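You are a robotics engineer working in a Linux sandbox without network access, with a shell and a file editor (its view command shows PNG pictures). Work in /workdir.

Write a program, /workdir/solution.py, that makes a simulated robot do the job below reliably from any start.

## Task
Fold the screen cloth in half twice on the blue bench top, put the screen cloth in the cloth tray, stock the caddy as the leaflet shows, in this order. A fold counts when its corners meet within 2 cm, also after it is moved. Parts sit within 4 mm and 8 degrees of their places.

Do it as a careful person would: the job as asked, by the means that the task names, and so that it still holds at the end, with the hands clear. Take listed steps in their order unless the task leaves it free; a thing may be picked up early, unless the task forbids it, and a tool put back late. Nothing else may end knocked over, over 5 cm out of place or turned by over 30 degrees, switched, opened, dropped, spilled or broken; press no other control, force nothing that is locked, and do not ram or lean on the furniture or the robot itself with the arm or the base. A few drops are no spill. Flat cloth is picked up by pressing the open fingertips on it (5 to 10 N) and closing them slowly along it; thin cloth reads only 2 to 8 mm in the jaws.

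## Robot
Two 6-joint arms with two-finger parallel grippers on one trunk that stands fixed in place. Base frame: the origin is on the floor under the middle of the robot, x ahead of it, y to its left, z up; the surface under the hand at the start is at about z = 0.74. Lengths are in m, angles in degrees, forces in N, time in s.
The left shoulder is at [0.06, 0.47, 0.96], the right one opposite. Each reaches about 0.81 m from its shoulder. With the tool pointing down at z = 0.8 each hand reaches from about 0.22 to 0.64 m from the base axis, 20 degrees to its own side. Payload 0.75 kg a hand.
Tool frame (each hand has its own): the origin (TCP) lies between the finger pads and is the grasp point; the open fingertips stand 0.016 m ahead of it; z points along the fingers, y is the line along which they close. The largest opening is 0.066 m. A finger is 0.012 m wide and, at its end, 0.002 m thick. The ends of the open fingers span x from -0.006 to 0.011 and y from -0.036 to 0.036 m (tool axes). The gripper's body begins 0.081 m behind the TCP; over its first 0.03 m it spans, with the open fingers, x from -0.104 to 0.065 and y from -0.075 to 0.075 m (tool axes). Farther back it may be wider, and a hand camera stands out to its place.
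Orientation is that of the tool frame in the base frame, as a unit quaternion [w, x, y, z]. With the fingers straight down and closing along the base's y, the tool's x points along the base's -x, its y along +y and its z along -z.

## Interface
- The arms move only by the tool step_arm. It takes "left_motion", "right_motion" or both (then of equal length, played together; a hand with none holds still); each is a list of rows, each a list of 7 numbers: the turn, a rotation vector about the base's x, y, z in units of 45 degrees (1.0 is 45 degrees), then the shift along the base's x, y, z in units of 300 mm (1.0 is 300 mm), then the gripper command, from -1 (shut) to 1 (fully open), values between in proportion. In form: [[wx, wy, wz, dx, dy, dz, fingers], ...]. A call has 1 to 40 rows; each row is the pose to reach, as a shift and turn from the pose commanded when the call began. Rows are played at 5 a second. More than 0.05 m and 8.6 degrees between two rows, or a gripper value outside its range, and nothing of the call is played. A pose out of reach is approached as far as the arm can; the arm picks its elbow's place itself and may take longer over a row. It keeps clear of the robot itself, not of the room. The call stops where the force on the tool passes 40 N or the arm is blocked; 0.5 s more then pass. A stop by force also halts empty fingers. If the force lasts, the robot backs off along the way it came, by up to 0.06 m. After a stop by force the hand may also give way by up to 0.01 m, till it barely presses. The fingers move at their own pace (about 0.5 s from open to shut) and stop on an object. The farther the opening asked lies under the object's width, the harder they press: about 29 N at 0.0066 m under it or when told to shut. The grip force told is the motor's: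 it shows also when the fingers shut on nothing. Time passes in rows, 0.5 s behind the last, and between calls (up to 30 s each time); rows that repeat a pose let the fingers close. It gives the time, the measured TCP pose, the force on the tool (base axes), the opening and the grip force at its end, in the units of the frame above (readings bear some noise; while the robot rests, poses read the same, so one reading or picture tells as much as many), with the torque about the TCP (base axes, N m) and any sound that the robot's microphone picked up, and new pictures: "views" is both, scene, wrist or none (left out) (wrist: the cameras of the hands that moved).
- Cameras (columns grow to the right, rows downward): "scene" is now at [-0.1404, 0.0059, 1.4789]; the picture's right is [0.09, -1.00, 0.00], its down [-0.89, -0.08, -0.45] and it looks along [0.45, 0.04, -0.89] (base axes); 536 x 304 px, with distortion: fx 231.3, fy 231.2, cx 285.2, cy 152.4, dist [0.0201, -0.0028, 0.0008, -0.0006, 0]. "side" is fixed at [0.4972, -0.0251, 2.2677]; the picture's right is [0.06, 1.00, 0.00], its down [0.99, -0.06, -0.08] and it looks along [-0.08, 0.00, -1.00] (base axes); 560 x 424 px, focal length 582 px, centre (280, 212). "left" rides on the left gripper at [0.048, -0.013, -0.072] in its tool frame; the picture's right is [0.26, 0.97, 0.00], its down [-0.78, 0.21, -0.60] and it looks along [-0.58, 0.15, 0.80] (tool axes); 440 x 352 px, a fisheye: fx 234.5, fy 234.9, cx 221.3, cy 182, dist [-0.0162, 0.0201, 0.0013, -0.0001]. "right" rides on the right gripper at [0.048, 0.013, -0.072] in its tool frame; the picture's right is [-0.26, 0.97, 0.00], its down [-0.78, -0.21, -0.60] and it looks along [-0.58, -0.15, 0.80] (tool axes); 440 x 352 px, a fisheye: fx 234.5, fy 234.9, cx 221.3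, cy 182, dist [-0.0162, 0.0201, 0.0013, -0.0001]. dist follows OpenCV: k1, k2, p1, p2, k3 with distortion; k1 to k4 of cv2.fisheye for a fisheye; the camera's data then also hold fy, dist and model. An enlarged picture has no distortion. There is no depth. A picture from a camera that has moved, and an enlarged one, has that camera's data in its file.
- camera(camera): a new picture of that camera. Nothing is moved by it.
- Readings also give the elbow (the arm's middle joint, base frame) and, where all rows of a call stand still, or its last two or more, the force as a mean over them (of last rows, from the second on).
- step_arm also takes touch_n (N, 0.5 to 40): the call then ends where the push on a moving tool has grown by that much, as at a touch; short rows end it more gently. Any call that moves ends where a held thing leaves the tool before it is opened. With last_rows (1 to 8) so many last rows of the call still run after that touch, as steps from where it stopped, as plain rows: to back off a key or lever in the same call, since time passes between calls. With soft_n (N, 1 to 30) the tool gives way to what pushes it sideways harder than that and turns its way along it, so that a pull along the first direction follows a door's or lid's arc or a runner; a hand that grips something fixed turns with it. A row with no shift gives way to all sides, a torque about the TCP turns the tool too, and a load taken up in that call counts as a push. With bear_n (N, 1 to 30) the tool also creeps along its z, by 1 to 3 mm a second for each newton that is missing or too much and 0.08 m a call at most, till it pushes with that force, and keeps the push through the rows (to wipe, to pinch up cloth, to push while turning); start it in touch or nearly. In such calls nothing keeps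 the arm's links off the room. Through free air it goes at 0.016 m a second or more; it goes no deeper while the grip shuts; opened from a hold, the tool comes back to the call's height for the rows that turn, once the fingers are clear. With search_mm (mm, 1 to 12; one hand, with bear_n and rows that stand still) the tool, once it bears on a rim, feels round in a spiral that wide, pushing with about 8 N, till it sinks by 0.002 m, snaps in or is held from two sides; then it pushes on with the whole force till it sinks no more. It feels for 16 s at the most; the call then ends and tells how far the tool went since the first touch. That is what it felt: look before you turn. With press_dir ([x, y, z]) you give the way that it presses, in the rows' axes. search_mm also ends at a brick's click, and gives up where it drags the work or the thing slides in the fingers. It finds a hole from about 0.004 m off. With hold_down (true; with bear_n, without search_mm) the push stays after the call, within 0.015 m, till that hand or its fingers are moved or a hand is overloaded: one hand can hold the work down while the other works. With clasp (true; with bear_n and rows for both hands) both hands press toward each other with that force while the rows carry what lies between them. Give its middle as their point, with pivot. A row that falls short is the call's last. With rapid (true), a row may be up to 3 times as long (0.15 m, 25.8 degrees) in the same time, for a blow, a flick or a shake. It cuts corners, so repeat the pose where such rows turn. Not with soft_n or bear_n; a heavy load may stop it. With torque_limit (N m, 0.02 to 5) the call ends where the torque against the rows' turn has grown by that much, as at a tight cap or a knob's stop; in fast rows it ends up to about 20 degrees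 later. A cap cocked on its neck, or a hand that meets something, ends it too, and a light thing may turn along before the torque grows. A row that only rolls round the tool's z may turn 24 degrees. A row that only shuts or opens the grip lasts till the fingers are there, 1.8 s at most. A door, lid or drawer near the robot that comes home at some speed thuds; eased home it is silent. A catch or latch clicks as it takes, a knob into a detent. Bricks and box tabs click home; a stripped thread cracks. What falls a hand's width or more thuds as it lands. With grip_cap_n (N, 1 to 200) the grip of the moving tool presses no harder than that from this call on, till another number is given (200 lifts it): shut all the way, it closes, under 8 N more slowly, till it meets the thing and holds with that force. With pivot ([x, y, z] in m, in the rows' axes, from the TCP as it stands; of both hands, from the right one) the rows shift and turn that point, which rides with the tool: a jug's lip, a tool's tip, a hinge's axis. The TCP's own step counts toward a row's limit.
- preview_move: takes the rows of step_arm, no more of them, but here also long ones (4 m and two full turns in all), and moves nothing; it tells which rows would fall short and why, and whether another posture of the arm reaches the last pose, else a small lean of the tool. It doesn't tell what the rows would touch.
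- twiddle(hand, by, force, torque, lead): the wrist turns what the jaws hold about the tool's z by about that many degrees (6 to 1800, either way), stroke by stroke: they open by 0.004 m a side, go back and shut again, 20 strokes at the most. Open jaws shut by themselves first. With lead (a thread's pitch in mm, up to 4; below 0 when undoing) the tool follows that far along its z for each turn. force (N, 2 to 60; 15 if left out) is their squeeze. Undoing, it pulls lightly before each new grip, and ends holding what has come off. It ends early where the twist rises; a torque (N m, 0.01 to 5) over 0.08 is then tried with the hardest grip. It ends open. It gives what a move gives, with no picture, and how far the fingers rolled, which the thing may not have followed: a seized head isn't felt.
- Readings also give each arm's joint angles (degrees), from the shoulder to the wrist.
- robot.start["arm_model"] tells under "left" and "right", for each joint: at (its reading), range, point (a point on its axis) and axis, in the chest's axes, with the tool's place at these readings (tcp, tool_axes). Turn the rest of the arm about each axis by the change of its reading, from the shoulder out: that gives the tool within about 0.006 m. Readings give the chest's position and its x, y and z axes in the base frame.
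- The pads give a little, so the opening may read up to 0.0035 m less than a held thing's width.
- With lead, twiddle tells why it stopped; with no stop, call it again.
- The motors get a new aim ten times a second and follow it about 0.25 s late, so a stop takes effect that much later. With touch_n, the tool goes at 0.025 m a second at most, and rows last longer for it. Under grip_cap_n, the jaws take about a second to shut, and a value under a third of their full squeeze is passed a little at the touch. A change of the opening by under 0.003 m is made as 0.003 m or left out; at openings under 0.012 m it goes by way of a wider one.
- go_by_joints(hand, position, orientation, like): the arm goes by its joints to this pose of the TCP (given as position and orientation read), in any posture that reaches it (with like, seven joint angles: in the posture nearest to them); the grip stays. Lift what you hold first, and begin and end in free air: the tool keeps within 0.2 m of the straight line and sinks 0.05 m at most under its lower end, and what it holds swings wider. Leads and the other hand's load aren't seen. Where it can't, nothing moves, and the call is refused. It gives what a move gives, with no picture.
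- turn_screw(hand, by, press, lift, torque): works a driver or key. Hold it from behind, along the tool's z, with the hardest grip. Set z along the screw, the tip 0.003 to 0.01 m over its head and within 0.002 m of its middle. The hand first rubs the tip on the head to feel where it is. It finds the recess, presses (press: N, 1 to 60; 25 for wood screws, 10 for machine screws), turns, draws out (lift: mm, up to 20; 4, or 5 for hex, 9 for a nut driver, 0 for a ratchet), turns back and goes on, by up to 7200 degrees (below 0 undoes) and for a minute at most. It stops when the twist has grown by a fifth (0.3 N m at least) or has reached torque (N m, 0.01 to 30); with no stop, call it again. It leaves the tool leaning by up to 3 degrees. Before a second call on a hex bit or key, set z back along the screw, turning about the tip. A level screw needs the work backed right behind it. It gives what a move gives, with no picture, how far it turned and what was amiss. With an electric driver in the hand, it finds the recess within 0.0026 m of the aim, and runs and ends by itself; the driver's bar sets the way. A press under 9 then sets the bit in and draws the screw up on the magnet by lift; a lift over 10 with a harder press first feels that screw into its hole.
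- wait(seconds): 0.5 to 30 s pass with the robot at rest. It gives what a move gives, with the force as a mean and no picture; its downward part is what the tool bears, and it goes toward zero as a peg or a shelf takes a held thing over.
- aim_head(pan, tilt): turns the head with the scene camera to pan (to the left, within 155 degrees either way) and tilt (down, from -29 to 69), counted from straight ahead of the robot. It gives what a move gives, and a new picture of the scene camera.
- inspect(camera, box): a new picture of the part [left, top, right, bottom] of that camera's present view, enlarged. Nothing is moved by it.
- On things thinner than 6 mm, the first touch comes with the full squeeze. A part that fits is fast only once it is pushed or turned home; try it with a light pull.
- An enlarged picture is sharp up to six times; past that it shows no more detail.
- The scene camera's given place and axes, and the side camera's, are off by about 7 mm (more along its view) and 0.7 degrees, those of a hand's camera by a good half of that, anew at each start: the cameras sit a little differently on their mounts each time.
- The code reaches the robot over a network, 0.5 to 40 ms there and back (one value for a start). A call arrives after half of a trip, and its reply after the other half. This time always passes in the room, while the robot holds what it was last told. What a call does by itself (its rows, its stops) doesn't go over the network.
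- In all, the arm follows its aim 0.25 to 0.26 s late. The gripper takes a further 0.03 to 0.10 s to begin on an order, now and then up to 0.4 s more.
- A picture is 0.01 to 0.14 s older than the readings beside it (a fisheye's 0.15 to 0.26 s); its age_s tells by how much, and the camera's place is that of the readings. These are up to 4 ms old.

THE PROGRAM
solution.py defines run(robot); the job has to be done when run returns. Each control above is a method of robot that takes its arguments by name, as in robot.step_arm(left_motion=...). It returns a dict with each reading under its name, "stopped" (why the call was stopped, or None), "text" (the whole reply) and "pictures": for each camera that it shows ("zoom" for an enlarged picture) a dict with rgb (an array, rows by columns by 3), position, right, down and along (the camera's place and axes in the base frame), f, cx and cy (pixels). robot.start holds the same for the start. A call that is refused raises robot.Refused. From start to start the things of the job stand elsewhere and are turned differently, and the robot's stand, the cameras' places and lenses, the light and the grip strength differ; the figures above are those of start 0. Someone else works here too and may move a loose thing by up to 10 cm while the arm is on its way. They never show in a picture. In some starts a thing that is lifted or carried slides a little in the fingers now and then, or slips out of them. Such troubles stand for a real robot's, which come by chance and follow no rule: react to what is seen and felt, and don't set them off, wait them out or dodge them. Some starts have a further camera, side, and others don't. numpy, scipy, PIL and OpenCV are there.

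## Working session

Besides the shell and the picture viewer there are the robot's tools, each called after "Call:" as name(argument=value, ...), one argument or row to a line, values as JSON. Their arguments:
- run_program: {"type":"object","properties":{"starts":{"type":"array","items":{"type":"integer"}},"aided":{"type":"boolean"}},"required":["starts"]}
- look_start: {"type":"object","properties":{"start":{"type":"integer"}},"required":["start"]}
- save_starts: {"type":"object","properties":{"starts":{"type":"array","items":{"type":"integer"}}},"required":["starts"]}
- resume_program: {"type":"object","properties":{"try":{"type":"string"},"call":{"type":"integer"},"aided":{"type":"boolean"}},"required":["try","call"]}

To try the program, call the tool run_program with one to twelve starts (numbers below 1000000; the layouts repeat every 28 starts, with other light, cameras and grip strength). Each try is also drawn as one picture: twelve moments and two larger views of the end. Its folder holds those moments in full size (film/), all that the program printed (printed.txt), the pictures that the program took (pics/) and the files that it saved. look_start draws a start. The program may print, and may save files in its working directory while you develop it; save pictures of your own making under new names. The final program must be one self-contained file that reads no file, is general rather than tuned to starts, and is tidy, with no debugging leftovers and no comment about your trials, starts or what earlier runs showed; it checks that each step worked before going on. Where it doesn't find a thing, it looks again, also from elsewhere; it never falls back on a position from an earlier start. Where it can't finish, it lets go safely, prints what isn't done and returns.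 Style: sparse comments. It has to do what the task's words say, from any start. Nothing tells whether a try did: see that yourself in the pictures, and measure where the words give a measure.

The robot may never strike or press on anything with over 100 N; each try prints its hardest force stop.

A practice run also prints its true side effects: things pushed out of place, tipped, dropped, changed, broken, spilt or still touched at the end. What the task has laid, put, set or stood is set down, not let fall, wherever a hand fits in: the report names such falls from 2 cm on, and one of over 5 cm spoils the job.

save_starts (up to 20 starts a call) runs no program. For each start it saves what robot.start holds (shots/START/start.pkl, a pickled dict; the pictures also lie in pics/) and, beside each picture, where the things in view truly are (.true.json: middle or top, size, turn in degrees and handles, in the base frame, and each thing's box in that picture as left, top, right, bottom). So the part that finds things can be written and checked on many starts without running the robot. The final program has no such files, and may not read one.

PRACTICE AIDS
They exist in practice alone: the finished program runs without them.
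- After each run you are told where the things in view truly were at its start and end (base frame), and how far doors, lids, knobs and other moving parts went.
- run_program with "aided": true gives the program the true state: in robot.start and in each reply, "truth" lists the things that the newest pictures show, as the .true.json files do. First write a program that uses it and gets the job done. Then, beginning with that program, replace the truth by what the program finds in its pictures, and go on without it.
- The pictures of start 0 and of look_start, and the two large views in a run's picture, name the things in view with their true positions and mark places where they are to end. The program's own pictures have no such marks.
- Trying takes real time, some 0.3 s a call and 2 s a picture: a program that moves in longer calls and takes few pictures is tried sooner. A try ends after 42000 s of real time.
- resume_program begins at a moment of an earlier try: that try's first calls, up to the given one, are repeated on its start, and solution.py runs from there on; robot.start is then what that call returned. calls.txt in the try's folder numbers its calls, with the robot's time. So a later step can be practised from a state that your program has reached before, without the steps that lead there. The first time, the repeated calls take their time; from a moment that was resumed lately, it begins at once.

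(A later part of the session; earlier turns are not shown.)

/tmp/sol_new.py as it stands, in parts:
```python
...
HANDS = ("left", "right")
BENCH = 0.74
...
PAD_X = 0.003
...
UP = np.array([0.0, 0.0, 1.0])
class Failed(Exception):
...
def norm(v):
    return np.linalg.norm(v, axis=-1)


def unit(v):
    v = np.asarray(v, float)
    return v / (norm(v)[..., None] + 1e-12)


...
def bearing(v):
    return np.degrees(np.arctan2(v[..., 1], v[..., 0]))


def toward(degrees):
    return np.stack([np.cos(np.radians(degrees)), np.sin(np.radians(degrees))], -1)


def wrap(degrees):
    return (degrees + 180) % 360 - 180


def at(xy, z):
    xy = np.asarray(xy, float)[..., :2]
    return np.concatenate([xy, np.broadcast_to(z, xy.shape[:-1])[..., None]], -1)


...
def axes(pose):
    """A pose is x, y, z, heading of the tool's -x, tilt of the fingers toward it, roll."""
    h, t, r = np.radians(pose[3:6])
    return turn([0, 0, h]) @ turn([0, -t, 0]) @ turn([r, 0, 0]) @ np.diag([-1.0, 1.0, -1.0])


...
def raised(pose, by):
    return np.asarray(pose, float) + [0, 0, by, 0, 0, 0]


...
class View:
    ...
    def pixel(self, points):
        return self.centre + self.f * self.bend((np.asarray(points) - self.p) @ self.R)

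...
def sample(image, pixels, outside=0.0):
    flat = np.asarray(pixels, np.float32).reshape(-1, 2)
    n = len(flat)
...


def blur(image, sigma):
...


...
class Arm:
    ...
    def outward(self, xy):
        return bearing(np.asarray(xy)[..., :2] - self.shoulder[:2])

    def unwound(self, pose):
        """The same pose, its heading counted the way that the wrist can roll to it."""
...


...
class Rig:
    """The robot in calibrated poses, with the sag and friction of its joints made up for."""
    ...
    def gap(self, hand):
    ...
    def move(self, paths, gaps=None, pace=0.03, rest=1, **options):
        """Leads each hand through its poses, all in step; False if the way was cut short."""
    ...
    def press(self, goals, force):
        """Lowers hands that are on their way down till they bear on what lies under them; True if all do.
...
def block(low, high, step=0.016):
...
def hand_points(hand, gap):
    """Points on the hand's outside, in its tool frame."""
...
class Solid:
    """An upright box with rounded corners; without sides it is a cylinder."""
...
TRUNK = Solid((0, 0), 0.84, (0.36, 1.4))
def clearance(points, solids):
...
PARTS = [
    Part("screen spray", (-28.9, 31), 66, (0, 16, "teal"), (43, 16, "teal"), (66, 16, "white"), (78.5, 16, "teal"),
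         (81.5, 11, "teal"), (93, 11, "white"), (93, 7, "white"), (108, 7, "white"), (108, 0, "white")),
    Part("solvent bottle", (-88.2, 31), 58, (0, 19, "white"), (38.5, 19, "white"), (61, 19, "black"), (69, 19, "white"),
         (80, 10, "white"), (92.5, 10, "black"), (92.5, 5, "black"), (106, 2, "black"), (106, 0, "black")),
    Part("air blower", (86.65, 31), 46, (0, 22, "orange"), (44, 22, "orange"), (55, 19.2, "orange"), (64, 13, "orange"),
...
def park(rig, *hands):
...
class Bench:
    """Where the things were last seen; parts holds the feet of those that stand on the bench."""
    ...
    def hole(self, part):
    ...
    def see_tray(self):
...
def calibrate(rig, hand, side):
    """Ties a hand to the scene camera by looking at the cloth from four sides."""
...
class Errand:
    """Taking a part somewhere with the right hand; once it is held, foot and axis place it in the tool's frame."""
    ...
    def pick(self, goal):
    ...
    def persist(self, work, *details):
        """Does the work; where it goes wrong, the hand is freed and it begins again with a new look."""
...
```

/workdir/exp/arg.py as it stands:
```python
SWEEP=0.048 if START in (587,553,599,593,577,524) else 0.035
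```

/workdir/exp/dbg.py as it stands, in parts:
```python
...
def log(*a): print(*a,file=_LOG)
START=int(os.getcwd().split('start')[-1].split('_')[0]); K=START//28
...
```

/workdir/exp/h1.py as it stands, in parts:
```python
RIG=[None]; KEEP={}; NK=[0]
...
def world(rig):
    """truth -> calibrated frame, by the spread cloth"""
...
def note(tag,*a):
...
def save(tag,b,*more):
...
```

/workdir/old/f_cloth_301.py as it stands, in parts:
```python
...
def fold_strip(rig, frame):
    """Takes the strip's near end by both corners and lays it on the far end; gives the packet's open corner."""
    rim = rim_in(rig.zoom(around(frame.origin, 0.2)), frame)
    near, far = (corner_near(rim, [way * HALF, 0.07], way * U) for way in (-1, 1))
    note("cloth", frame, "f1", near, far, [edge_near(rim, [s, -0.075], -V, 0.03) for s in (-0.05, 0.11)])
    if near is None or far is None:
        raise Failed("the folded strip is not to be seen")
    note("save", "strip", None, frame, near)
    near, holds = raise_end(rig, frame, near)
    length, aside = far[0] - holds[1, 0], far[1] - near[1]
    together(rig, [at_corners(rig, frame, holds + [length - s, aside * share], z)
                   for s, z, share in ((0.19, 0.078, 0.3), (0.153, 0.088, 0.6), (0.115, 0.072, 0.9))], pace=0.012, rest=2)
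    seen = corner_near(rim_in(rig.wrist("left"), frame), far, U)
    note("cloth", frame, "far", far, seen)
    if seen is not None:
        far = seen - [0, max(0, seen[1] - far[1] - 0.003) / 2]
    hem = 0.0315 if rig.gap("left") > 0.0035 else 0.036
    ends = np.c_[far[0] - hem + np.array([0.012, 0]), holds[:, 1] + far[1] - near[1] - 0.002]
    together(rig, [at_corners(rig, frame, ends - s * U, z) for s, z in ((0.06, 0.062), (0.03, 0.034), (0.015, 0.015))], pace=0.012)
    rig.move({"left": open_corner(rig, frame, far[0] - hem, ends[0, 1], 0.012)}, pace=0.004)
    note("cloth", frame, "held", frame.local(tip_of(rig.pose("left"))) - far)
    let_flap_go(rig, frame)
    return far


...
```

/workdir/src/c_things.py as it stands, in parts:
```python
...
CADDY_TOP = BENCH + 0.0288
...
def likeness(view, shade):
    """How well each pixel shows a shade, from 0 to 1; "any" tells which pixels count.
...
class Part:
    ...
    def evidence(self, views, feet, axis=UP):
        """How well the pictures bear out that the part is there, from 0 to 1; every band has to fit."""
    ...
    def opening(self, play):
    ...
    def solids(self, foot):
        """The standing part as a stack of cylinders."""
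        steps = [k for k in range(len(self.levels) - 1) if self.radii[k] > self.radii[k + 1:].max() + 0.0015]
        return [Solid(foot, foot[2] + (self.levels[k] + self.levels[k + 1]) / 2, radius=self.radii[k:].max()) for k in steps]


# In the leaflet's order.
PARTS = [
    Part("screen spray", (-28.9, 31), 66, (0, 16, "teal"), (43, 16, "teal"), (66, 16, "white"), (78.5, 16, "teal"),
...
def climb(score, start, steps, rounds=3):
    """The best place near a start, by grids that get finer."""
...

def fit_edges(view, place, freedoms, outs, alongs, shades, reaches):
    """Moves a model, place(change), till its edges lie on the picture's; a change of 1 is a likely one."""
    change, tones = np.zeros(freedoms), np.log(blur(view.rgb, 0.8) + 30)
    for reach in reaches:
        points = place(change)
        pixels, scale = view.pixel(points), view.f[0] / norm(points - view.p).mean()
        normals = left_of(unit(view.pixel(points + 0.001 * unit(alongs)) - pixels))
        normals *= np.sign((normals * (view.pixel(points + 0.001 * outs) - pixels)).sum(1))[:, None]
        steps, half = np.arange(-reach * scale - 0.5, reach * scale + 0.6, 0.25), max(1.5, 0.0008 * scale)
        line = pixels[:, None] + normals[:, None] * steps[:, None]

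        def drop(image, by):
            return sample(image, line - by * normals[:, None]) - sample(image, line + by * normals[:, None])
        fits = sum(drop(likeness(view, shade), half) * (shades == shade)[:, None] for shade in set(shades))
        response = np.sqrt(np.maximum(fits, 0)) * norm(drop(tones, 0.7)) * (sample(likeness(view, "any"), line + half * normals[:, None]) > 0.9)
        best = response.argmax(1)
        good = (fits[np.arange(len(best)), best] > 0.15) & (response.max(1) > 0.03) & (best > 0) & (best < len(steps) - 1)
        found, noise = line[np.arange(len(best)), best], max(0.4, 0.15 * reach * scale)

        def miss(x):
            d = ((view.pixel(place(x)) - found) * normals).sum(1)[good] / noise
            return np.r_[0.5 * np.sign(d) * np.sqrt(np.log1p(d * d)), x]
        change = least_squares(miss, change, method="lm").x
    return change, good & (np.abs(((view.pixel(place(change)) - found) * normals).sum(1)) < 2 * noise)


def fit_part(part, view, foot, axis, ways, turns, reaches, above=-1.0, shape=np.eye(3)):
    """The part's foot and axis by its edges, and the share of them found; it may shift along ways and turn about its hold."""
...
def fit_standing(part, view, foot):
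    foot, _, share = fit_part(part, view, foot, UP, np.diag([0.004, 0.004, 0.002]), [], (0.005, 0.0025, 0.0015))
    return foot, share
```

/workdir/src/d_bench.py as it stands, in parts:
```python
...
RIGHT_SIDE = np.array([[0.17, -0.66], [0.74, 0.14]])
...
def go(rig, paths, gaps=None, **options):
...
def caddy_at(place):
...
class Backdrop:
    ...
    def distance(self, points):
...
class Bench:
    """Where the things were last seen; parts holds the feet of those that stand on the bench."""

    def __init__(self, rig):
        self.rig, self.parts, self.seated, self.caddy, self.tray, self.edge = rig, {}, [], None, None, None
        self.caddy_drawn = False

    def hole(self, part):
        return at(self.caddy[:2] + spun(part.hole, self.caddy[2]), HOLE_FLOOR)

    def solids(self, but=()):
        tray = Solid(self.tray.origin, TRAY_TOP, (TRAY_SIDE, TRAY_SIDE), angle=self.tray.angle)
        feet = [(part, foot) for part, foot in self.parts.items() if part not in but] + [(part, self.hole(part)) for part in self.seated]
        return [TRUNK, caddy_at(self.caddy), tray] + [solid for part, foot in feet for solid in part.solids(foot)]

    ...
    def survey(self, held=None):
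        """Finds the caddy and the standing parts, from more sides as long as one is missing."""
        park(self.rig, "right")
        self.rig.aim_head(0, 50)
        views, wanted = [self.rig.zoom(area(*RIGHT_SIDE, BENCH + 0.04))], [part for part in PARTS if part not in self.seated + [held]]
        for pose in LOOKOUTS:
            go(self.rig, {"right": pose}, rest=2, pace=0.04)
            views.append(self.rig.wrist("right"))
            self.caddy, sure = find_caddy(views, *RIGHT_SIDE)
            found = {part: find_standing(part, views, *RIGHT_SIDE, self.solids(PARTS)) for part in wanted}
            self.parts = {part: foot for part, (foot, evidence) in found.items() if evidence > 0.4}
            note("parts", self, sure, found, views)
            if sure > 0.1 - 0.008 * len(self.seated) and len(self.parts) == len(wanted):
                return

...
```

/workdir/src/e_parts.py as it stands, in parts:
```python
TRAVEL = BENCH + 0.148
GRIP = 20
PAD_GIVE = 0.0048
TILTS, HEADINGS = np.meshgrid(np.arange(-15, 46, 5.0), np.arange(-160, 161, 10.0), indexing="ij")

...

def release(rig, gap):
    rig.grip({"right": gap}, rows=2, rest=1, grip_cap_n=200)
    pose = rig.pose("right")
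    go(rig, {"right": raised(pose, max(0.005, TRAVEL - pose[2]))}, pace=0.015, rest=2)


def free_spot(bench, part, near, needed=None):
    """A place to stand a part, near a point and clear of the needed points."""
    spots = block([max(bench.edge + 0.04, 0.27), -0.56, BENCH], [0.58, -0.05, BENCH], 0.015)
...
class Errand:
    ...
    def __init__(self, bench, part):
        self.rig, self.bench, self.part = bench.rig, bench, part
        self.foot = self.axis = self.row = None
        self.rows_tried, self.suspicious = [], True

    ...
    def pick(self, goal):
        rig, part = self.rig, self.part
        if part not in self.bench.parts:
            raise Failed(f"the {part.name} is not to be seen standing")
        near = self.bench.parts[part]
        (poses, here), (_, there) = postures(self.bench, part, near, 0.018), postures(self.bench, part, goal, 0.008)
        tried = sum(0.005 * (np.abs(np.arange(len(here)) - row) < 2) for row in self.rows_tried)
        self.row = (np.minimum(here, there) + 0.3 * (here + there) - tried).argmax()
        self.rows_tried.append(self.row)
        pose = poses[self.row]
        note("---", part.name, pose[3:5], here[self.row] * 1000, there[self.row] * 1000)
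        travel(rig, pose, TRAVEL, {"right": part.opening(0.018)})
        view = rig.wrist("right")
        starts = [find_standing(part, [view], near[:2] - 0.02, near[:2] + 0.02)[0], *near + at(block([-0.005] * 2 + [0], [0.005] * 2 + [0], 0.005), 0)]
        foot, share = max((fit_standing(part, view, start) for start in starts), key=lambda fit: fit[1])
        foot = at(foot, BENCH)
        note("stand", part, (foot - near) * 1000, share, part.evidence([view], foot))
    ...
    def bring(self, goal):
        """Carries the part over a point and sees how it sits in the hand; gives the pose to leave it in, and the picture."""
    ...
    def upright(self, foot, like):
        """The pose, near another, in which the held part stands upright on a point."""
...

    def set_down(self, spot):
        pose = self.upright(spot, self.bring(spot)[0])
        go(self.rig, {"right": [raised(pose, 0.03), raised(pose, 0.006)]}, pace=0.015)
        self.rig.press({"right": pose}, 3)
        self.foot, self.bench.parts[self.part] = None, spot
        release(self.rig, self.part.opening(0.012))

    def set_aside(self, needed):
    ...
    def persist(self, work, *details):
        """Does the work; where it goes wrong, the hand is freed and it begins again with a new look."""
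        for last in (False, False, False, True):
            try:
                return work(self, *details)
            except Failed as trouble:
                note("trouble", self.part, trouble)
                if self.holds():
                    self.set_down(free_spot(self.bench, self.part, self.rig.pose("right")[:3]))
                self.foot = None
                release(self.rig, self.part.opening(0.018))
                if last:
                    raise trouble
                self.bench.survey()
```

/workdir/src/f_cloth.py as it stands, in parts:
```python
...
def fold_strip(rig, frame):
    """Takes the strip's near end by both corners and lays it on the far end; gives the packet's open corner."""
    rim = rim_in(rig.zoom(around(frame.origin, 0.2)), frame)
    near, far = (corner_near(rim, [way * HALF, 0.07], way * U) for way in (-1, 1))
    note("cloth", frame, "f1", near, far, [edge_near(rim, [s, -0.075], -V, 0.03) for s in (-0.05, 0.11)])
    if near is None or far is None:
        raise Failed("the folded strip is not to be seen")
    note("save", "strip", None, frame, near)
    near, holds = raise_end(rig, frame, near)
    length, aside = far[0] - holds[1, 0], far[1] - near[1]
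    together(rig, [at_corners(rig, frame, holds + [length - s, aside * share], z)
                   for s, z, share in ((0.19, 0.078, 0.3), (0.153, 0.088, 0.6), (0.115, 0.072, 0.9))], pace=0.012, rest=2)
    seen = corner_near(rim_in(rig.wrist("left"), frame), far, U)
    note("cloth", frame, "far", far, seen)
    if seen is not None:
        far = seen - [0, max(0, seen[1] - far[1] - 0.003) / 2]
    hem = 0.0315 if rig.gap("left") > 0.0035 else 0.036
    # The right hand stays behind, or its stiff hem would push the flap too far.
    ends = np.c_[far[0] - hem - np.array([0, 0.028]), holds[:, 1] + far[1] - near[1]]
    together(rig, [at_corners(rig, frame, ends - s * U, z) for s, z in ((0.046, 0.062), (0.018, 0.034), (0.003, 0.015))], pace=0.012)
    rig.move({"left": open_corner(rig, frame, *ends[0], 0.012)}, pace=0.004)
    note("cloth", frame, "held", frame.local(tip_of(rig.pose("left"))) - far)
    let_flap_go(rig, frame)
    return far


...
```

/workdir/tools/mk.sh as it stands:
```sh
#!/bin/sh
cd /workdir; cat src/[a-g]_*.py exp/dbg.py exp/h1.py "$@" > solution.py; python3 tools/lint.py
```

```bash
cd /workdir && sed -n 40,80p exp/h1.py; cat tools/ed.py; python3 - <<'E'
def sub(p,a,b):
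    s=open(p).read(); assert s.count(a)==1,(p,a,s.count(a)); open(p,'w').write(s.replace(a,b))
sub('src/f_cloth.py',"holds[:, 1] + far[1] - near[1]]","holds[:, 1] + far[1] - near[1] - 0.002]")

sub('src/c_things.py','''radius=self.radii[k:].max()) for k in steps]
''','''radius=self.radii[k:].max()) for k in steps]

    def fallen(self, foot, axis):
        return Solid(foot + axis * self.height / 2, foot[2] + self.radius, (self.height, 2 * self.radius), angle=bearing(axis))
''')
sub('src/c_things.py','''def fit_edges(view''','''def find_lying(part, views, low, high, caddy):
    """The likeliest foot and axis of a part that lies on the bench or the caddy, and how sure that is."""
    def waists(xy):
        return at(xy, np.where(caddy.distance(at(xy, BENCH)) < 0.005, CADDY_TOP, BENCH) + part.radius)

    def placed(places):
        axis = at(toward(places[..., 2]), 0)
        return waists(places) - axis * part.height / 3, axis

    def score(places):
        return part.evidence(views, *placed(places))
    spots = waists(block([*low, 0], [*high, 0], 0.006))
    shown = sum(sample(blur(likeness(view, part.shade), 2), view.pixel(spots)) for view in views)
    places = (at(spots[np.argsort(-shown)[:1500]], 0)[:, None] + block([0, 0, 0], [0, 0, 345], 15)).reshape(-1, 3)
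    best = places[np.argsort(-score(places))[:5]]
    place, sure = max((climb(score, place, [0.003, 0.003, 5]) for place in best), key=lambda found: found[1])
    return placed(place), sure


def fit_edges(view''')
sub('src/c_things.py','''    return foot, share
''','''    return foot, share


def fit_lying(part, view, foot, axis):
    return fit_part(part, view, foot, axis, np.diag([0.004, 0.004, 0.001]), np.radians(4) * UP, (0.005, 0.0025, 0.0015))[:2]
''')

p='src/d_bench.py'
sub(p,'''"""Where the things were last seen; parts holds the feet of those that stand on the bench."""''','''"""Where the things were last seen: in parts the feet of those that stand, in lying the feet and axes of fallen ones."""''')
sub(p,'''        self.caddy_drawn = False
''','''        self.lying, self.caddy_drawn = {}, False
''')
sub(p,'''        return [TRUNK, caddy_at(self.caddy), tray] + [solid''','''        fallen = [part.fallen(*place) for part, place in self.lying.items() if part not in but]
        return [TRUNK, caddy_at(self.caddy), tray, *fallen] + [solid''')
sub(p,'''Finds the caddy and the standing parts,''','''Finds the caddy and the loose parts,''')
sub(p,'''            self.parts = {part: foot for part, (foot, evidence) in found.items() if evidence > 0.4}
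            note("parts", self, sure, found, views)
            if sure > 0.1 - 0.008 * len(self.seated) and len(self.parts) == len(wanted):''','''            fallen = {part: find_lying(part, views, *RIGHT_SIDE, caddy_at(self.caddy)) for part in wanted if found[part][1] < 0.65}
            self.lying = {part: place for part, (place, evidence) in fallen.items() if evidence > max(0.4, found[part][1] + 0.05)}
            self.parts = {part: foot for part, (foot, evidence) in found.items() if evidence > 0.4 and part not in self.lying}
            note("parts", self, sure, found, views, fallen)
            if sure > 0.1 - 0.008 * len(self.seated) and len(self.parts) + len(self.lying) == len(wanted):''')

p='src/e_parts.py'
s=open(p).read()
a=s.index('TILTS, HEADINGS'); b=s.index('def release')
s=s[:a]+'''ASLANT = (0, -40, 0)
LYING_GRIPS = [(heading, tilt, roll) for heading in (0, 180) for tilt in range(-40, 41, 10) for roll in (0, -10, 10)]


def holding(part, foot, heading, tilt):
    return np.r_[foot + UP * part.hold - axes([0, 0, 0, heading, tilt, 0])[:, 0] * PAD_X, heading, tilt, 0]


def holding_fallen(part, foot, axis, grip):
    """The pose for holding a lying part, with the fingertips just clear of the ground; a grip's heading counts from its axis."""
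    pose = np.r_[foot + axis * part.hold, bearing(axis) + grip[0], grip[1:]]
    R = axes(pose)
    too_deep = 0.003 - part.radius - (hand_points("right", part.opening(0.018)) @ R[2]).min() + PAD_X * R[2, 0]
    pose[:3] -= R @ [PAD_X, 0, max(0, too_deep) / -R[2, 2]]
    return pose


def handiness(bench, part, poses, play):
    """The merits of poses for holding a part: their clearance, less tolls."""
    arm, tcp = bench.rig.arms["right"], poses[:, :3]
    R = Rotation.from_euler("ZYX", poses[:, 3:] * [1, -1, 1], degrees=True).as_matrix() * [-1, 1, -1]
    points = tcp[:, None] + hand_points("right", part.opening(play)) @ R.transpose(0, 2, 1)
    room = np.full(len(R), 0.012)
    for solid in bench.solids([part]) + [Solid((0, 0), BENCH, (9, 9)), Solid(arm.shoulder, 1.1, radius=0.1)]:
        if solid.distance(at(tcp, BENCH)).min() < 0.18:
            room = np.minimum(room, solid.distance(points).min(1))
    twist = np.abs(wrap(poses[:, 3] - arm.outward(tcp)))
    toll = 0.001 * np.maximum(twist - 161, 0)
    for lift in (0, 0.11):
        wrist = tcp + UP * lift - R[..., 2] * arm.hand_length - arm.shoulder
        out = unit(wrist[:, :2])
        droop = np.arctan2(wrist[:, 2], norm(wrist[:, :2])) - np.arccos(np.minimum(norm(wrist) / 0.605, 1))
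        forward = (R[:, :2, 2] * out).sum(1)
        straight, bent_up = forward * np.cos(droop) + R[:, 2, 2] * np.sin(droop), R[:, 2, 2] * np.cos(droop) - forward * np.sin(droop)
        toll = np.max([toll, norm(wrist) - Arm.REACH + 0.004, 0.17 - norm(wrist[:, :2]), 0.3 * (straight - 0.94), 0.1 * (bent_up + 0.1)], axis=0)
    return room - 2 * toll - 3e-6 * (poses[:, 4:] ** 2).sum(1) - 1.2e-7 * twist ** 2


def postures(bench, part, foot, play):
    """For each tilt, the best pose for holding a standing part, and its merit."""
    headings = bench.rig.arms["right"].outward(foot) + np.arange(-160, 161, 10)
    poses = np.array([[holding(part, foot, heading, tilt) for heading in headings] for tilt in range(-15, 46, 5)])
    merit = handiness(bench, part, poses.reshape(-1, 6), play).reshape(poses.shape[:2])
    return poses[np.arange(len(poses)), merit.argmax(1)], merit.max(1)


def fallen_merits(bench, part, places, grips):
    poses = [holding_fallen(part, *place, grip) for place in places for grip in grips]
    return handiness(bench, part, raised(poses, 0.009), 0.018).reshape(len(places), len(grips))


def travel(rig, goal, height, gaps=None):
    """Leads the right hand straight up to a height, and along it till it is over a pose.

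    Where the wrist passes through straight, it can follow only in short steps.
    """
    path = [raised(pose, max(0, height - pose[2])) for pose in (rig.pose("right"), goal)]
    if not rig.move({"right": path}, gaps, rest=2):
        if rig.reading["stopped"]:
            raise Failed("the right arm was stopped on its way")
        go(rig, {"right": path[1]}, rest=2, pace=0.005)


'''+s[b:]
open(p,'w').write(s)
sub(p,'''        self.foot = self.axis = self.row = None
''','''        self.foot = self.axis = self.row = self.fallen_grip = None
''')
sub(p,'''        rig, part = self.rig, self.part
        if part not in self.bench.parts:
''','''        rig, part = self.rig, self.part
        for _ in range(3):
            if part in self.bench.lying:
                self.pick_fallen()
                self.put_away()
                self.bench.survey()
        if part not in self.bench.parts:
''')
sub(p,'''        pose = rig.pose("right")
        self.foot, self.axis = (foot - pose[:3]) @ axes(pose) * [1, 0, 1], unit(axes(pose)[2] * [1, 0, 1])
        rig.grip({"right": 0.0}, rows=3, rest=2, grip_cap_n=GRIP)
        note("gap", rig.gap("right") * 1000, rig.reading["right_grip_force"])
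        del self.bench.parts[part]
''','''        self.close_on(foot, UP)
        del self.bench.parts[part]

    def pick_fallen(self):
        """Takes the lying part, if possible aslant from its top, since from that grip it can be stood up."""
        rig, bench, part = self.rig, self.bench, self.part
        place = bench.lying[part]
        merits = fallen_merits(bench, part, [place], LYING_GRIPS)[0] + [0.012 * (grip == ASLANT) for grip in LYING_GRIPS]
        grip = LYING_GRIPS[merits.argmax()]
        note("fallen", part.name, grip, merits.max() * 1000)
        if merits.max() < -0.008:
            raise Failed(f"the {part.name} lies out of reach")
        travel(rig, holding_fallen(part, *place, grip), TRAVEL, {"right": part.opening(0.018)})
        go(rig, {"right": raised(holding_fallen(part, *place, grip), 0.06)}, pace=0.02, rest=2)
        view, near = rig.wrist("right"), (place[0] + place[1] * part.height / 3)[:2]
        place, sure = find_lying(part, [view], near - 0.012, near + 0.012, caddy_at(bench.caddy))
        note("lies", part.name, float(sure))
        if sure < 0.35:
            raise Failed(f"the {part.name} does not stay in its place")
        place = fit_lying(part, view, *place)
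        pose = holding_fallen(part, *place, grip)
        go(rig, {"right": [raised(pose, 0.045), pose]}, pace=0.01)
        self.close_on(*place, grip)
        del bench.lying[part]

    def close_on(self, foot, axis, fallen_grip=None):
        pose = self.rig.pose("right")
        self.foot, self.axis = (foot - pose[:3]) @ axes(pose) * [1, 0, 1], unit(axis @ axes(pose) * [1, 0, 1])
        self.fallen_grip = fallen_grip
        self.rig.grip({"right": 0.0}, rows=3, rest=2, grip_cap_n=GRIP)
        note("gap", self.rig.gap("right") * 1000, self.rig.reading["right_grip_force"])
''')
sub(p,'''    def set_down(self, spot):
        pose = self.upright(spot, self.bring(spot)[0])
        go(self.rig, {"right": [raised(pose, 0.03), raised(pose, 0.006)]}, pace=0.015)
        self.rig.press({"right": pose}, 3)
        self.foot, self.bench.parts[self.part] = None, spot
        release(self.rig, self.part.opening(0.012))
''','''    def leave(self, pose):
        go(self.rig, {"right": [raised(pose, 0.03), raised(pose, 0.006)]}, pace=0.015)
        self.rig.press({"right": pose}, 3)
        self.foot = None
        release(self.rig, self.part.opening(0.012))

    def set_down(self, spot):
        self.leave(self.upright(spot, self.bring(spot)[0]))
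        self.bench.parts[self.part] = spot

    def lay_down(self):
        """Lays the part where the hand can take it aslant."""
        bench, part = self.bench, self.part
        spots = block([0.34, -0.5, BENCH + part.radius], [0.54, 0.02, BENCH + part.radius], 0.04)
        spots = sorted(spots, key=lambda spot: clearance(spot, bench.solids([part])))[-16:]
        places = [(spot - axis * part.height / 2, axis) for spot in spots for axis in at(toward(np.arange(0, 360, 20)), 0)]
        merits = fallen_merits(bench, part, places, [self.fallen_grip, ASLANT]).sum(1)
        pose = holding_fallen(part, *places[merits.argmax()], self.fallen_grip)
        note("lay", pose, merits.max() * 1000)
        travel(self.rig, pose, TRAVEL + 0.01)
        self.leave(pose)

    def put_away(self):
        """Stands the held part on a free spot, or lays it there if the grip does not allow that."""
        if self.fallen_grip not in (None, ASLANT):
            return self.lay_down()
        if self.fallen_grip:
            self.row = -1
        self.set_down(free_spot(self.bench, self.part, self.rig.pose("right")[:3]))
''')
sub(p,'''                    self.set_down(free_spot(self.bench, self.part, self.rig.pose("right")[:3]))
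                self.foot = None''','''                    self.put_away()
                self.foot = None''')
E
```

```text
    elif tag=='FAILED': log('FAILED',n,*a)
    elif a and isinstance(a[0],Part): log('P',tag,n,fmt([('%.2f'%x if isinstance(x,float) else x) for x in a[1:]]),true_off(rig,a[0]) if tag in('over','left','trouble','slid','held') else '')
    else: log('N',tag,n,fmt(a))
_run=run
BN=[None]; _bi=Bench.__init__
def _binit(self,rig): _bi(self,rig); BN[0]=self
Bench.__init__=_binit
_ri=Rig.__init__
def _init(self,robot): _ri(self,robot); RIG[0]=self
Rig.__init__=_init
def run(robot):
    _run(Spy(robot)); rig=RIG[0]; rig.aim_head(0,50); rig.zoom(area((0.2,-0.6),(0.7,0.6))); T=rig.robot.T; Q=tc(rig); tr=T['cloth tray inside']['top']
    log('R cloth max %.0f xy %.0f off %s'%(1000*norm(Q[:,None]-Q).max(),1000*norm((Q[:,None]-Q)[...,:2]).max(),mm([np.array(T['screen cloth']['centre'])-tr])),'| parts',*['ok' if norm(T[p.name]['centre'][:2]-spun(p.hole,T['cleaning caddy']['yaw'])-T['cleaning caddy']['centre'][:2])<0.004 and T[p.name]['tilt']<8 and abs(T[p.name]['foot_top_z'][0]-0.745)<0.003 else true_off(rig,p) for p in PARTS])
def plain(o):
    if isinstance(o,Part): return ('Part',o.name)
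    if isinstance(o,(View,Frame,Arm)): return (type(o).__name__,{k:({} if k=='likeness' else v) for k,v in o.__dict__.items()})
    return ('raw',o)
def unplain(o):
    if o[0]=='Part': return [p for p in PARTS if p.name==o[1]][0]
    if o[0]=='raw': return o[1]
    x=globals()[o[0]].__new__(globals()[o[0]]); x.__dict__.update(o[1]); return x
def save(tag,b,*more):
    rig=RIG[0]; b=b or BN[0]; rig.grip({'left':rig.arms['left'].order}); log('SAVE',tag,rig.robot.n)
    pickle.dump(dict(x=rig.calibration.x,arms={h:plain(a) for h,a in rig.arms.items()},whole=plain(rig.whole),head=rig.head,reading={k:v for k,v in rig.reading.items() if k!='pictures'},T=rig.robot.T,sc=(plain(SC[0][0]),SC[0][1]),
      parts={p.name:f for p,f in b.parts.items()},seated=[p.name for p in b.seated],caddy=b.caddy,tray=plain(b.tray),edge=b.edge,more=[plain(m) for m in more]),open('state_%s.pkl'%tag,'wb'))
def restore(robot,tag):
    import glob
    d=pickle.load(open(sorted(glob.glob('/workdir/runs/%s_start%d/state_%s.pkl'%(globals().get('FROM','*'),START,tag)))[0],'rb')); rig=RIG[0]=Rig.__new__(Rig); rig.robot=Spy(robot); rig.robot.T=d['T']
    rig.arms={h:unplain(a) for h,a in d['arms'].items()}; rig.calibration=Calibration(rig.arms); rig.calibration.x=d['x']; rig.calibration.solve(0); rig.whole=unplain(d['whole']); rig.head=d['head']; rig.reading=d['reading']; SC[0]=unplain(d['sc'][0]),d['sc'][1]
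    b=Bench(rig); P={p.name:p for p in PARTS}; b.parts={P[n]:f for n,f in d['parts'].items()}; b.seated=[P[n] for n in d['seated']]; b.caddy=d['caddy']; b.tray=unplain(d['tray']); b.edge=d['edge']
    return rig,b,*[unplain(m) for m in d['more']]
def sub(path,*pairs):
    s=open(path).read()
    for a,b in zip(pairs[::2],pairs[1::2]):
        assert s.count(a)==1,(s.count(a),a)
        s=s.replace(a,b)
    open(path,'w').write(s)
```

```bash
cd /workdir && cat > exp/e90.py <<'E'
_n0=note
def note(tag,*a):
    _n0(tag,*a); rig=RIG[0]; T=rig.robot.T
    if tag=='parts':
        to=world(rig)
        for p,((f,ax),e) in a[4].items():
            t=T[p.name]; log('  L',p.name,'lying %.2f standing %.2f'%(e,a[2][p][1]),'adopted' if p in a[0].lying else '', 'true tilt',t['tilt'],'at',t['centre'],'off',((f+ax*p.height/2)[:2]-to(t['centre'])).round(4)*1000,'bearing %.0f'%bearing(ax))
    if tag in('lies','gap','lay','fallen') and CUR[0]: t=T[CUR[0].name]; log('    true',t['centre'],t['tilt'])
CUR=[None]
def _run(robot):
    rig=Rig(robot); bench=Bench(rig); rng=np.random.default_rng(START)
    try:
        park(rig,*HANDS); calibrate(rig,'right',-1); bench.see_tray(); bench.survey()
        for k in range(NP):
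            part=CUR[0]=PARTS[(START+3*k)%8]
            if part in bench.parts:
                start=bench.parts[part]; e=Errand(bench,part); e.suspicious=False; e.pick(bench.hole(part))
                a=rig.pose('right'); b=rig.arms['right'].unwound(postures(bench,part,bench.hole(part),0.008)[0][e.row])
                travel(rig,a+(b-a)*min(1,rng.uniform(0.3,1.2)),BENCH+0.125+part.hold)
                rig.move({'right':rig.pose('right')+[*rng.normal(0,0.012,2),0,0,rng.normal(0,5),rng.normal(0,5)]},{'right':0.06},grip_cap_n=200); robot.wait(seconds=3)
                log('DROPPED',part.name,robot.n); save('drop%d'%k,bench,part); bench.survey()
            try: Errand(bench,part).persist(Errand.insert); log('DONE',part.name)
            except Failed as e: note('FAILED',e); bench.survey()
    except Failed as e: note('FAILED',e)
    park(rig,'right')
E
echo "NP=2" > exp/arg.py; tools/mk.sh exp/e90.py exp/arg.py
```

```text
(no output)
```

Call:
run_program(
  starts=[601,602,603,604,605,606,607,608],
  aided=true,
)

```text
start 601: the program ran to its end; ended at 295 s after 142 calls; force stops 4, the hardest at 66 N; side effects: none; picture: runs/315_start601/film.png
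truly, at the start (base frame, m): screen cloth middle [0.431, 0.151, 0.741], its own corners [[0.252, 0.264, 0.741], [0.317, -0.027, 0.741], [0.608, 0.043, 0.742], [0.543, 0.324, 0.741]], 100% lying open; blue bench top top [0.535, 0.125, 0.74], turned -90.0 degrees; cloth tray inside top [0.385, 0.46, 0.744], turned -90.0 degrees; cleaning caddy middle [0.472, -0.172, 0.754], turned -92.0 degrees; solvent bottle middle [0.342, -0.077, 0.793], turned -86.0 degrees; screen spray middle [0.337, -0.431, 0.794], turned -49.0 degrees; finger cot tube middle [0.345, -0.168, 0.775], turned -21.0 degrees; air blower middle [0.256, -0.334, 0.794], turned 72.0 degrees; swab tube middle [0.23, -0.096, 0.783], turned 22.0 degrees; lens brush middle [0.288, -0.23, 0.78], turned -86.0 degrees; inspection torch middle [0.328, -0.281, 0.782], turned 94.0 degrees; sticker tub middle [0.421, -0.399, 0.769], turned 11.0 degrees
truly, at the end (base frame, m): screen cloth middle [0.431, 0.151, 0.741], its own corners [[0.252, 0.264, 0.741], [0.317, -0.027, 0.741], [0.608, 0.043, 0.742], [0.543, 0.324, 0.741]], 100% lying open; blue bench top top [0.535, 0.125, 0.74], turned -90.0 degrees; cloth tray inside top [0.385, 0.46, 0.744], turned -90.0 degrees; cleaning caddy middle [0.472, -0.172, 0.754], turned -92.0 degrees; solvent bottle middle [0.453, -0.107, 0.787], turned 79.0 degrees; screen spray middle [0.337, -0.431, 0.794], turned -49.0 degrees; finger cot tube middle [0.345, -0.168, 0.775], turned -21.0 degrees; air blower middle [0.256, -0.334, 0.794], turned 72.0 degrees; swab tube middle [0.23, -0.096, 0.783], turned 22.0 degrees; lens brush middle [0.288, -0.23, 0.78], turned -86.0 degrees; inspection torch middle [0.328, -0.281, 0.782], turned 94.0 degrees; sticker tub middle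 [0.434, -0.257, 0.774], turned -93.0 degrees; cloth tray middle [0.385, 0.46, 0.752], turned -90.0 degrees; red lead middle [0.342, -0.815, 0.742]; red power plug middle [0.49, -0.78, 0.745], turned -90.0 degrees; red usb plug middle [0.488, -0.85, 0.744], turned -90.0 degrees

start 602: the program ran to its end; ended at 450 s after 221 calls; force stops 3, the hardest at 54 N; side effects: cs torch on the floor; picture: runs/315_start602/film.png
truly, at the start (base frame, m): screen cloth middle [0.368, 0.153, 0.741], its own corners [[0.193, 0.272, 0.741], [0.248, -0.021, 0.741], [0.541, 0.039, 0.742], [0.486, 0.322, 0.741]], 100% lying open; blue bench top top [0.535, 0.125, 0.74], turned -90.0 degrees; cloth tray inside top [0.385, 0.46, 0.744], turned -90.0 degrees; cleaning caddy middle [0.511, -0.208, 0.754], turned -101.0 degrees; solvent bottle middle [0.384, -0.248, 0.793], turned -149.0 degrees; screen spray middle [0.277, -0.182, 0.794], turned -45.0 degrees; finger cot tube middle [0.344, -0.182, 0.775], turned 98.0 degrees; air blower middle [0.362, -0.045, 0.794], turned 105.0 degrees; swab tube middle [0.209, -0.012, 0.783], turned 150.0 degrees; lens brush middle [0.224, -0.096, 0.78], turned -2.0 degrees; inspection torch middle [0.318, -0.275, 0.782], turned 176.0 degrees; sticker tub middle [0.383, -0.396, 0.769], turned -143.0 degrees; cloth tray middle [0.385, 0.46, 0.752], turned -90.0 degrees; leaflet middle [0.724, -0.099, 0.873], turned -86.0 degrees
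truly, at the end (base frame, m): screen cloth middle [0.368, 0.153, 0.741], its own corners [[0.193, 0.272, 0.741], [0.248, -0.021, 0.741], [0.541, 0.039, 0.742], [0.486, 0.322, 0.741]], 100% lying open; blue bench top top [0.535, 0.125, 0.74], turned -90.0 degrees; cloth tray inside top [0.385, 0.46, 0.744], turned -90.0 degrees; cleaning caddy middle [0.511, -0.208, 0.754], turned -101.0 degrees; solvent bottle middle [0.384, -0.248, 0.793], turned -149.0 degrees; screen spray middle [0.277, -0.182, 0.794], turned -45.0 degrees; finger cot tube middle [0.342, -0.183, 0.775], turned 100.0 degrees; air blower middle [0.527, -0.297, 0.799], turned 77.0 degrees; swab tube middle [0.209, -0.012, 0.783], turned 150.0 degrees; lens brush middle [0.224, -0.096, 0.78], turned -2.0 degrees; inspection torch middle [0.335, -0.563, 0.013], turned -63.0 degrees; sticker tub middle [0.383, -0.396, 0.769], turned -143.0 degrees; cloth tray middle [0.385, 0.46, 0.752], turned -90.0 degrees; red lead middle [0.342, -0.815, 0.742]; red power plug middle [0.49, -0.78, 0.745], turned -90.0 degrees; red usb plug middle [0.488, -0.85, 0.744], turned -90.0 degrees

start 603: the program ran to its end; ended at 363 s after 202 calls; force stops 0; side effects: none; picture: runs/315_start603/film.png
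truly, at the start (base frame, m): screen cloth middle [0.467, 0.057, 0.741], its own corners [[0.309, 0.198, 0.741], [0.325, -0.1, 0.741], [0.623, -0.079, 0.742], [0.606, 0.209, 0.741]], 100% lying open; blue bench top top [0.585, 0.025, 0.74], turned -90.0 degrees; cloth tray inside top [0.435, 0.36, 0.744], turned -90.0 degrees; cleaning caddy middle [0.585, -0.282, 0.754], turned -89.0 degrees; solvent bottle middle [0.546, -0.467, 0.793], turned 120.0 degrees; screen spray middle [0.347, -0.14, 0.794], turned -118.0 degrees; finger cot tube middle [0.433, -0.196, 0.775], turned -109.0 degrees; air blower middle [0.339, -0.456, 0.794], turned -77.0 degrees; swab tube middle [0.383, -0.323, 0.783], turned 75.0 degrees; lens brush middle [0.282, -0.282, 0.78], turned -89.0 degrees; inspection torch middle [0.331, -0.317, 0.782], turned 164.0 degrees; sticker tub middle [0.282, -0.205, 0.769], turned 43.0 degrees; cloth tray middle [0.435, 0.36, 0.752], turned -90.0 degrees
truly, at the end (base frame, m): screen cloth middle [0.467, 0.057, 0.741], its own corners [[0.309, 0.198, 0.741], [0.325, -0.1, 0.741], [0.623, -0.079, 0.742], [0.606, 0.209, 0.741]], 100% lying open; blue bench top top [0.585, 0.025, 0.74], turned -90.0 degrees; cloth tray inside top [0.435, 0.36, 0.744], turned -90.0 degrees; cleaning caddy middle [0.585, -0.282, 0.754], turned -89.0 degrees; solvent bottle middle [0.453, -0.324, 0.759], turned 176.0 degrees; screen spray middle [0.347, -0.14, 0.794], turned -118.0 degrees; finger cot tube middle [0.616, -0.307, 0.78], turned 22.0 degrees; air blower middle [0.339, -0.456, 0.794], turned -77.0 degrees; swab tube middle [0.383, -0.323, 0.783], turned 75.0 degrees; lens brush middle [0.55, -0.254, 0.785], turned -105.0 degrees; inspection torch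 middle [0.331, -0.317, 0.782], turned 164.0 degrees; sticker tub middle [0.282, -0.205, 0.769], turned 43.0 degrees; cloth tray middle [0.435, 0.36, 0.752], turned -90.0 degrees; red lead middle [0.392, -0.915, 0.742]

start 604: the program ran to its end; ended at 224 s after 117 calls; force stops 0; side effects: none; picture: runs/315_start604/film.png
truly, at the start (base frame, m): screen cloth middle [0.413, 0.089, 0.741], its own corners [[0.252, 0.225, 0.741], [0.276, -0.071, 0.741], [0.573, -0.042, 0.742], [0.548, 0.245, 0.741]], 100% lying open; blue bench top top [0.585, 0.075, 0.74], turned -90.0 degrees; cloth tray inside top [0.435, 0.41, 0.744], turned -90.0 degrees; cleaning caddy middle [0.533, -0.369, 0.754], turned 97.0 degrees; solvent bottle middle [0.293, -0.338, 0.793], turned -163.0 degrees; screen spray middle [0.26, -0.239, 0.794], turned -27.0 degrees; finger cot tube middle [0.279, -0.181, 0.775], turned -73.0 degrees; air blower middle [0.379, -0.098, 0.794], turned 19.0 degrees; swab tube middle [0.403, -0.449, 0.783], turned -125.0 degrees; lens brush middle [0.349, -0.46, 0.78], turned -29.0 degrees; inspection torch middle [0.447, -0.131, 0.782], turned 4.0 degrees; sticker tub middle [0.381, -0.336, 0.769], turned -53.0 degrees; cloth tray middle [0.435, 0.41, 0.752], turned -90.0 degrees
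truly, at the end (base frame, m): screen cloth middle [0.413, 0.089, 0.741], its own corners [[0.252, 0.225, 0.741], [0.276, -0.071, 0.741], [0.573, -0.042, 0.742], [0.548, 0.245, 0.741]], 100% lying open; blue bench top top [0.585, 0.075, 0.74], turned -90.0 degrees; cloth tray inside top [0.435, 0.41, 0.744], turned -90.0 degrees; cleaning caddy middle [0.533, -0.369, 0.754], turned 97.0 degrees; solvent bottle middle [0.293, -0.338, 0.793], turned -163.0 degrees; screen spray middle [0.26, -0.239, 0.794], turned -27.0 degrees; finger cot tube middle [0.279, -0.181, 0.775], turned -73.0 degrees; air blower middle [0.379, -0.098, 0.794], turned 19.0 degrees; swab tube middle [0.391, -0.515, 0.753], turned 9.0 degrees; lens brush middle [0.349, -0.46, 0.78], turned -29.0 degrees; inspection torch middle [0.447, -0.131, 0.782], turned 4.0 degrees; sticker tub middle [0.472, -0.308, 0.797], turned -54.0 degrees; cloth tray middle [0.435, 0.41, 0.752], turned -90.0 degrees; red lead middle [0.392, -0.865, 0.742]; red power plug middle [0.54, -0.83, 0.745], turned -90.0 degrees

start 605: the program ran to its end; ended at 132 s after 84 calls; force stops 0; side effects: none; picture: runs/315_start605/film.png
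truly, at the start (base frame, m): screen cloth middle [0.397, 0.068, 0.741], its own corners [[0.251, 0.221, 0.741], [0.243, -0.077, 0.741], [0.542, -0.08, 0.742], [0.548, 0.209, 0.741]], 100% lying open; blue bench top top [0.535, 0.025, 0.74], turned -90.0 degrees; cloth tray inside top [0.385, 0.36, 0.744], turned -90.0 degrees; cleaning caddy middle [0.518, -0.411, 0.754], turned -89.0 degrees; solvent bottle middle [0.387, -0.519, 0.793], turned 156.0 degrees; screen spray middle [0.293, -0.296, 0.794], turned 68.0 degrees; finger cot tube middle [0.39, -0.396, 0.775], turned -9.0 degrees; air blower middle [0.233, -0.199, 0.794], turned 111.0 degrees; swab tube middle [0.442, -0.143, 0.783], turned 63.0 degrees; lens brush middle [0.293, -0.406, 0.78], turned -78.0 degrees; inspection torch middle [0.352, -0.225, 0.782], turned -46.0 degrees; sticker tub middle [0.233, -0.339, 0.769], turned -1.0 degrees; cloth tray middle [0.385, 0.36, 0.752], turned -90.0 degrees
truly, at the end (base frame, m): screen cloth middle [0.397, 0.068, 0.741], its own corners [[0.251, 0.221, 0.741], [0.243, -0.077, 0.741], [0.542, -0.08, 0.742], [0.548, 0.209, 0.741]], 100% lying open; blue bench top top [0.535, 0.025, 0.74], turned -90.0 degrees; cloth tray inside top [0.385, 0.36, 0.744], turned -90.0 degrees; cleaning caddy middle [0.518, -0.411, 0.754], turned -89.0 degrees; solvent bottle middle [0.387, -0.519, 0.793], turned 156.0 degrees; screen spray middle [0.548, -0.38, 0.799], turned 45.0 degrees; finger cot tube middle [0.39, -0.396, 0.775], turned -9.0 degrees; air blower middle [0.233, -0.199, 0.794], turned 111.0 degrees; swab tube middle [0.442, -0.143, 0.783], turned 63.0 degrees; lens brush middle [0.293, -0.406, 0.78], turned -78.0 degrees; inspection torch middle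 [0.484, -0.436, 0.787], turned -80.0 degrees; sticker tub middle [0.233, -0.339, 0.769], turned -1.0 degrees; cloth tray middle [0.385, 0.36, 0.752], turned -90.0 degrees; red lead middle [0.342, -0.915, 0.742]; red power plug middle [0.49, -0.88, 0.745], turned -90.0 degrees

start 606: the program ran to its end; ended at 389 s after 185 calls; force stops 4, the hardest at 40 N; side effects: none; picture: runs/315_start606/film.png
truly, at the start (base frame, m): screen cloth middle [0.49, 0.107, 0.741], its own corners [[0.336, 0.251, 0.741], [0.345, -0.047, 0.741], [0.644, -0.032, 0.742], [0.632, 0.256, 0.741]], 100% lying open; blue bench top top [0.585, 0.075, 0.74], turned -90.0 degrees; cloth tray inside top [0.435, 0.41, 0.744], turned -90.0 degrees; cleaning caddy middle [0.569, -0.259, 0.754], turned -99.0 degrees; solvent bottle middle [0.334, -0.463, 0.793], turned -127.0 degrees; screen spray middle [0.4, -0.434, 0.794], turned -120.0 degrees; finger cot tube middle [0.354, -0.286, 0.775], turned -148.0 degrees; air blower middle [0.296, -0.357, 0.794], turned 49.0 degrees; swab tube middle [0.342, -0.114, 0.783], turned -29.0 degrees; lens brush middle [0.455, -0.205, 0.78], turned 36.0 degrees; inspection torch middle [0.454, -0.121, 0.782], turned -91.0 degrees; sticker tub middle [0.39, -0.174, 0.769], turned -39.0 degrees; cloth tray middle [0.435, 0.41, 0.752], turned -90.0 degrees
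truly, at the end (base frame, m): screen cloth middle [0.49, 0.107, 0.741], its own corners [[0.336, 0.251, 0.741], [0.345, -0.047, 0.741], [0.644, -0.032, 0.742], [0.632, 0.256, 0.741]], 100% lying open; blue bench top top [0.585, 0.075, 0.74], turned -90.0 degrees; cloth tray inside top [0.435, 0.41, 0.744], turned -90.0 degrees; cleaning caddy middle [0.569, -0.259, 0.754], turned -99.0 degrees; solvent bottle middle [0.492, -0.395, 0.759], turned -116.0 degrees; screen spray middle [0.4, -0.434, 0.794], turned -120.0 degrees; finger cot tube middle [0.354, -0.286, 0.775], turned -148.0 degrees; air blower middle [0.296, -0.357, 0.794], turned 49.0 degrees; swab tube middle [0.342, -0.114, 0.783], turned -29.0 degrees; lens brush middle [0.54, -0.226, 0.785], turned -137.0 degrees; inspection torch middle [0.454, -0.121, 0.782], turned -91.0 degrees; sticker tub middle [0.39, -0.174, 0.769], turned -39.0 degrees; cloth tray middle [0.435, 0.41, 0.752], turned -90.0 degrees; red lead middle [0.392, -0.865, 0.742]; red power plug middle [0.54, -0.83, 0.745], turned -90.0 degrees

start 607: the program ran to its end; ended at 467 s after 232 calls; force stops 0; side effects: none; picture: runs/315_start607/film.png
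truly, at the start (base frame, m): screen cloth middle [0.407, 0.12, 0.741], its own corners [[0.243, 0.253, 0.741], [0.273, -0.043, 0.741], [0.57, -0.008, 0.742], [0.539, 0.279, 0.741]], 100% lying open; blue bench top top [0.585, 0.075, 0.74], turned -90.0 degrees; cloth tray inside top [0.435, 0.41, 0.744], turned -90.0 degrees; cleaning caddy middle [0.554, -0.308, 0.754], turned -65.0 degrees; solvent bottle middle [0.398, -0.307, 0.793], turned 50.0 degrees; screen spray middle [0.264, -0.337, 0.794], turned -171.0 degrees; finger cot tube middle [0.329, -0.388, 0.775], turned 166.0 degrees; air blower middle [0.293, -0.264, 0.794], turned 148.0 degrees; swab tube middle [0.291, -0.1, 0.783], turned -156.0 degrees; lens brush middle [0.447, -0.135, 0.78], turned -152.0 degrees; inspection torch middle [0.368, -0.442, 0.782], turned 43.0 degrees; sticker tub middle [0.385, -0.114, 0.769], turned -142.0 degrees; cloth tray middle [0.435, 0.41, 0.752], turned -90.0 degrees; leaflet middle [0.774, -0.225, 0.873], turned -90.0 degrees
truly, at the end (base frame, m): screen cloth middle [0.407, 0.12, 0.741], its own corners [[0.243, 0.253, 0.741], [0.273, -0.043, 0.741], [0.57, -0.008, 0.742], [0.539, 0.279, 0.741]], 100% lying open; blue bench top top [0.585, 0.075, 0.74], turned -90.0 degrees; cloth tray inside top [0.435, 0.41, 0.744], turned -90.0 degrees; cleaning caddy middle [0.554, -0.308, 0.754], turned -65.0 degrees; solvent bottle middle [0.398, -0.307, 0.793], turned 50.0 degrees; screen spray middle [0.264, -0.337, 0.794], turned -171.0 degrees; finger cot tube middle [0.329, -0.388, 0.775], turned 166.0 degrees; air blower middle [0.617, -0.372, 0.799], turned 44.0 degrees; swab tube middle [0.485, -0.243, 0.788], turned 80.0 degrees; lens brush middle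 [0.447, -0.135, 0.78], turned -152.0 degrees; inspection torch middle [0.37, -0.439, 0.782], turned 32.0 degrees; sticker tub middle [0.385, -0.114, 0.769], turned -142.0 degrees; cloth tray middle [0.435, 0.41, 0.752], turned -90.0 degrees; red lead middle [0.392, -0.865, 0.742]; red power plug middle [0.54, -0.83, 0.745], turned -90.0 degrees

start 608: the program ran to its end; ended at 268 s after 137 calls; force stops 1, the hardest at 186 N; side effects: none; picture: runs/315_start608/film.png
truly, at the start (base frame, m): screen cloth middle [0.37, 0.07, 0.741], its own corners [[0.224, 0.223, 0.741], [0.217, -0.075, 0.741], [0.515, -0.077, 0.742], [0.52, 0.211, 0.741]], 100% lying open; blue bench top top [0.535, 0.025, 0.74], turned -90.0 degrees; cloth tray inside top [0.385, 0.36, 0.744], turned -90.0 degrees; cleaning caddy middle [0.467, -0.262, 0.754], turned 93.0 degrees; solvent bottle middle [0.257, -0.424, 0.793], turned 174.0 degrees; screen spray middle [0.313, -0.149, 0.794], turned 85.0 degrees; finger cot tube middle [0.232, -0.357, 0.775], turned 167.0 degrees; air blower middle [0.338, -0.209, 0.794], turned -83.0 degrees; swab tube middle [0.231, -0.295, 0.783], turned 140.0 degrees; lens brush middle [0.286, -0.298, 0.78], turned 160.0 degrees; inspection torch middle [0.346, -0.378, 0.782], turned -127.0 degrees; sticker tub middle [0.342, -0.321, 0.769], turned -13.0 degrees; leaflet middle [0.695, -0.257, 0.873], turned -85.0 degrees; cloth tray middle [0.385, 0.36, 0.752], turned -90.0 degrees
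truly, at the end (base frame, m): screen cloth middle [0.37, 0.07, 0.741], its own corners [[0.224, 0.223, 0.741], [0.217, -0.075, 0.741], [0.515, -0.077, 0.742], [0.52, 0.211, 0.741]], 100% lying open; blue bench top top [0.535, 0.025, 0.74], turned -90.0 degrees; cloth tray inside top [0.385, 0.36, 0.744], turned -90.0 degrees; cleaning caddy middle [0.467, -0.262, 0.754], turned 93.0 degrees; solvent bottle middle [0.258, -0.424, 0.793], turned 174.0 degrees; screen spray middle [0.439, -0.292, 0.799], turned -167.0 degrees; finger cot tube middle [0.434, -0.213, 0.782], turned -178.0 degrees; air blower middle [0.229, -0.144, 0.761], turned 121.0 degrees; swab tube middle [0.231, -0.295, 0.783], turned 140.0 degrees; lens brush middle [0.286, -0.298, 0.78], turned 160.0 degrees; inspection torch middle [0.346, -0.378, 0.782], turned -127.0 degrees; sticker tub middle [0.342, -0.321, 0.769], turned -13.0 degrees; cloth tray middle [0.385, 0.36, 0.752], turned -90.0 degrees; red lead middle [0.342, -0.915, 0.742]; red power plug middle [0.49, -0.88, 0.745], turned -90.0 degrees
```

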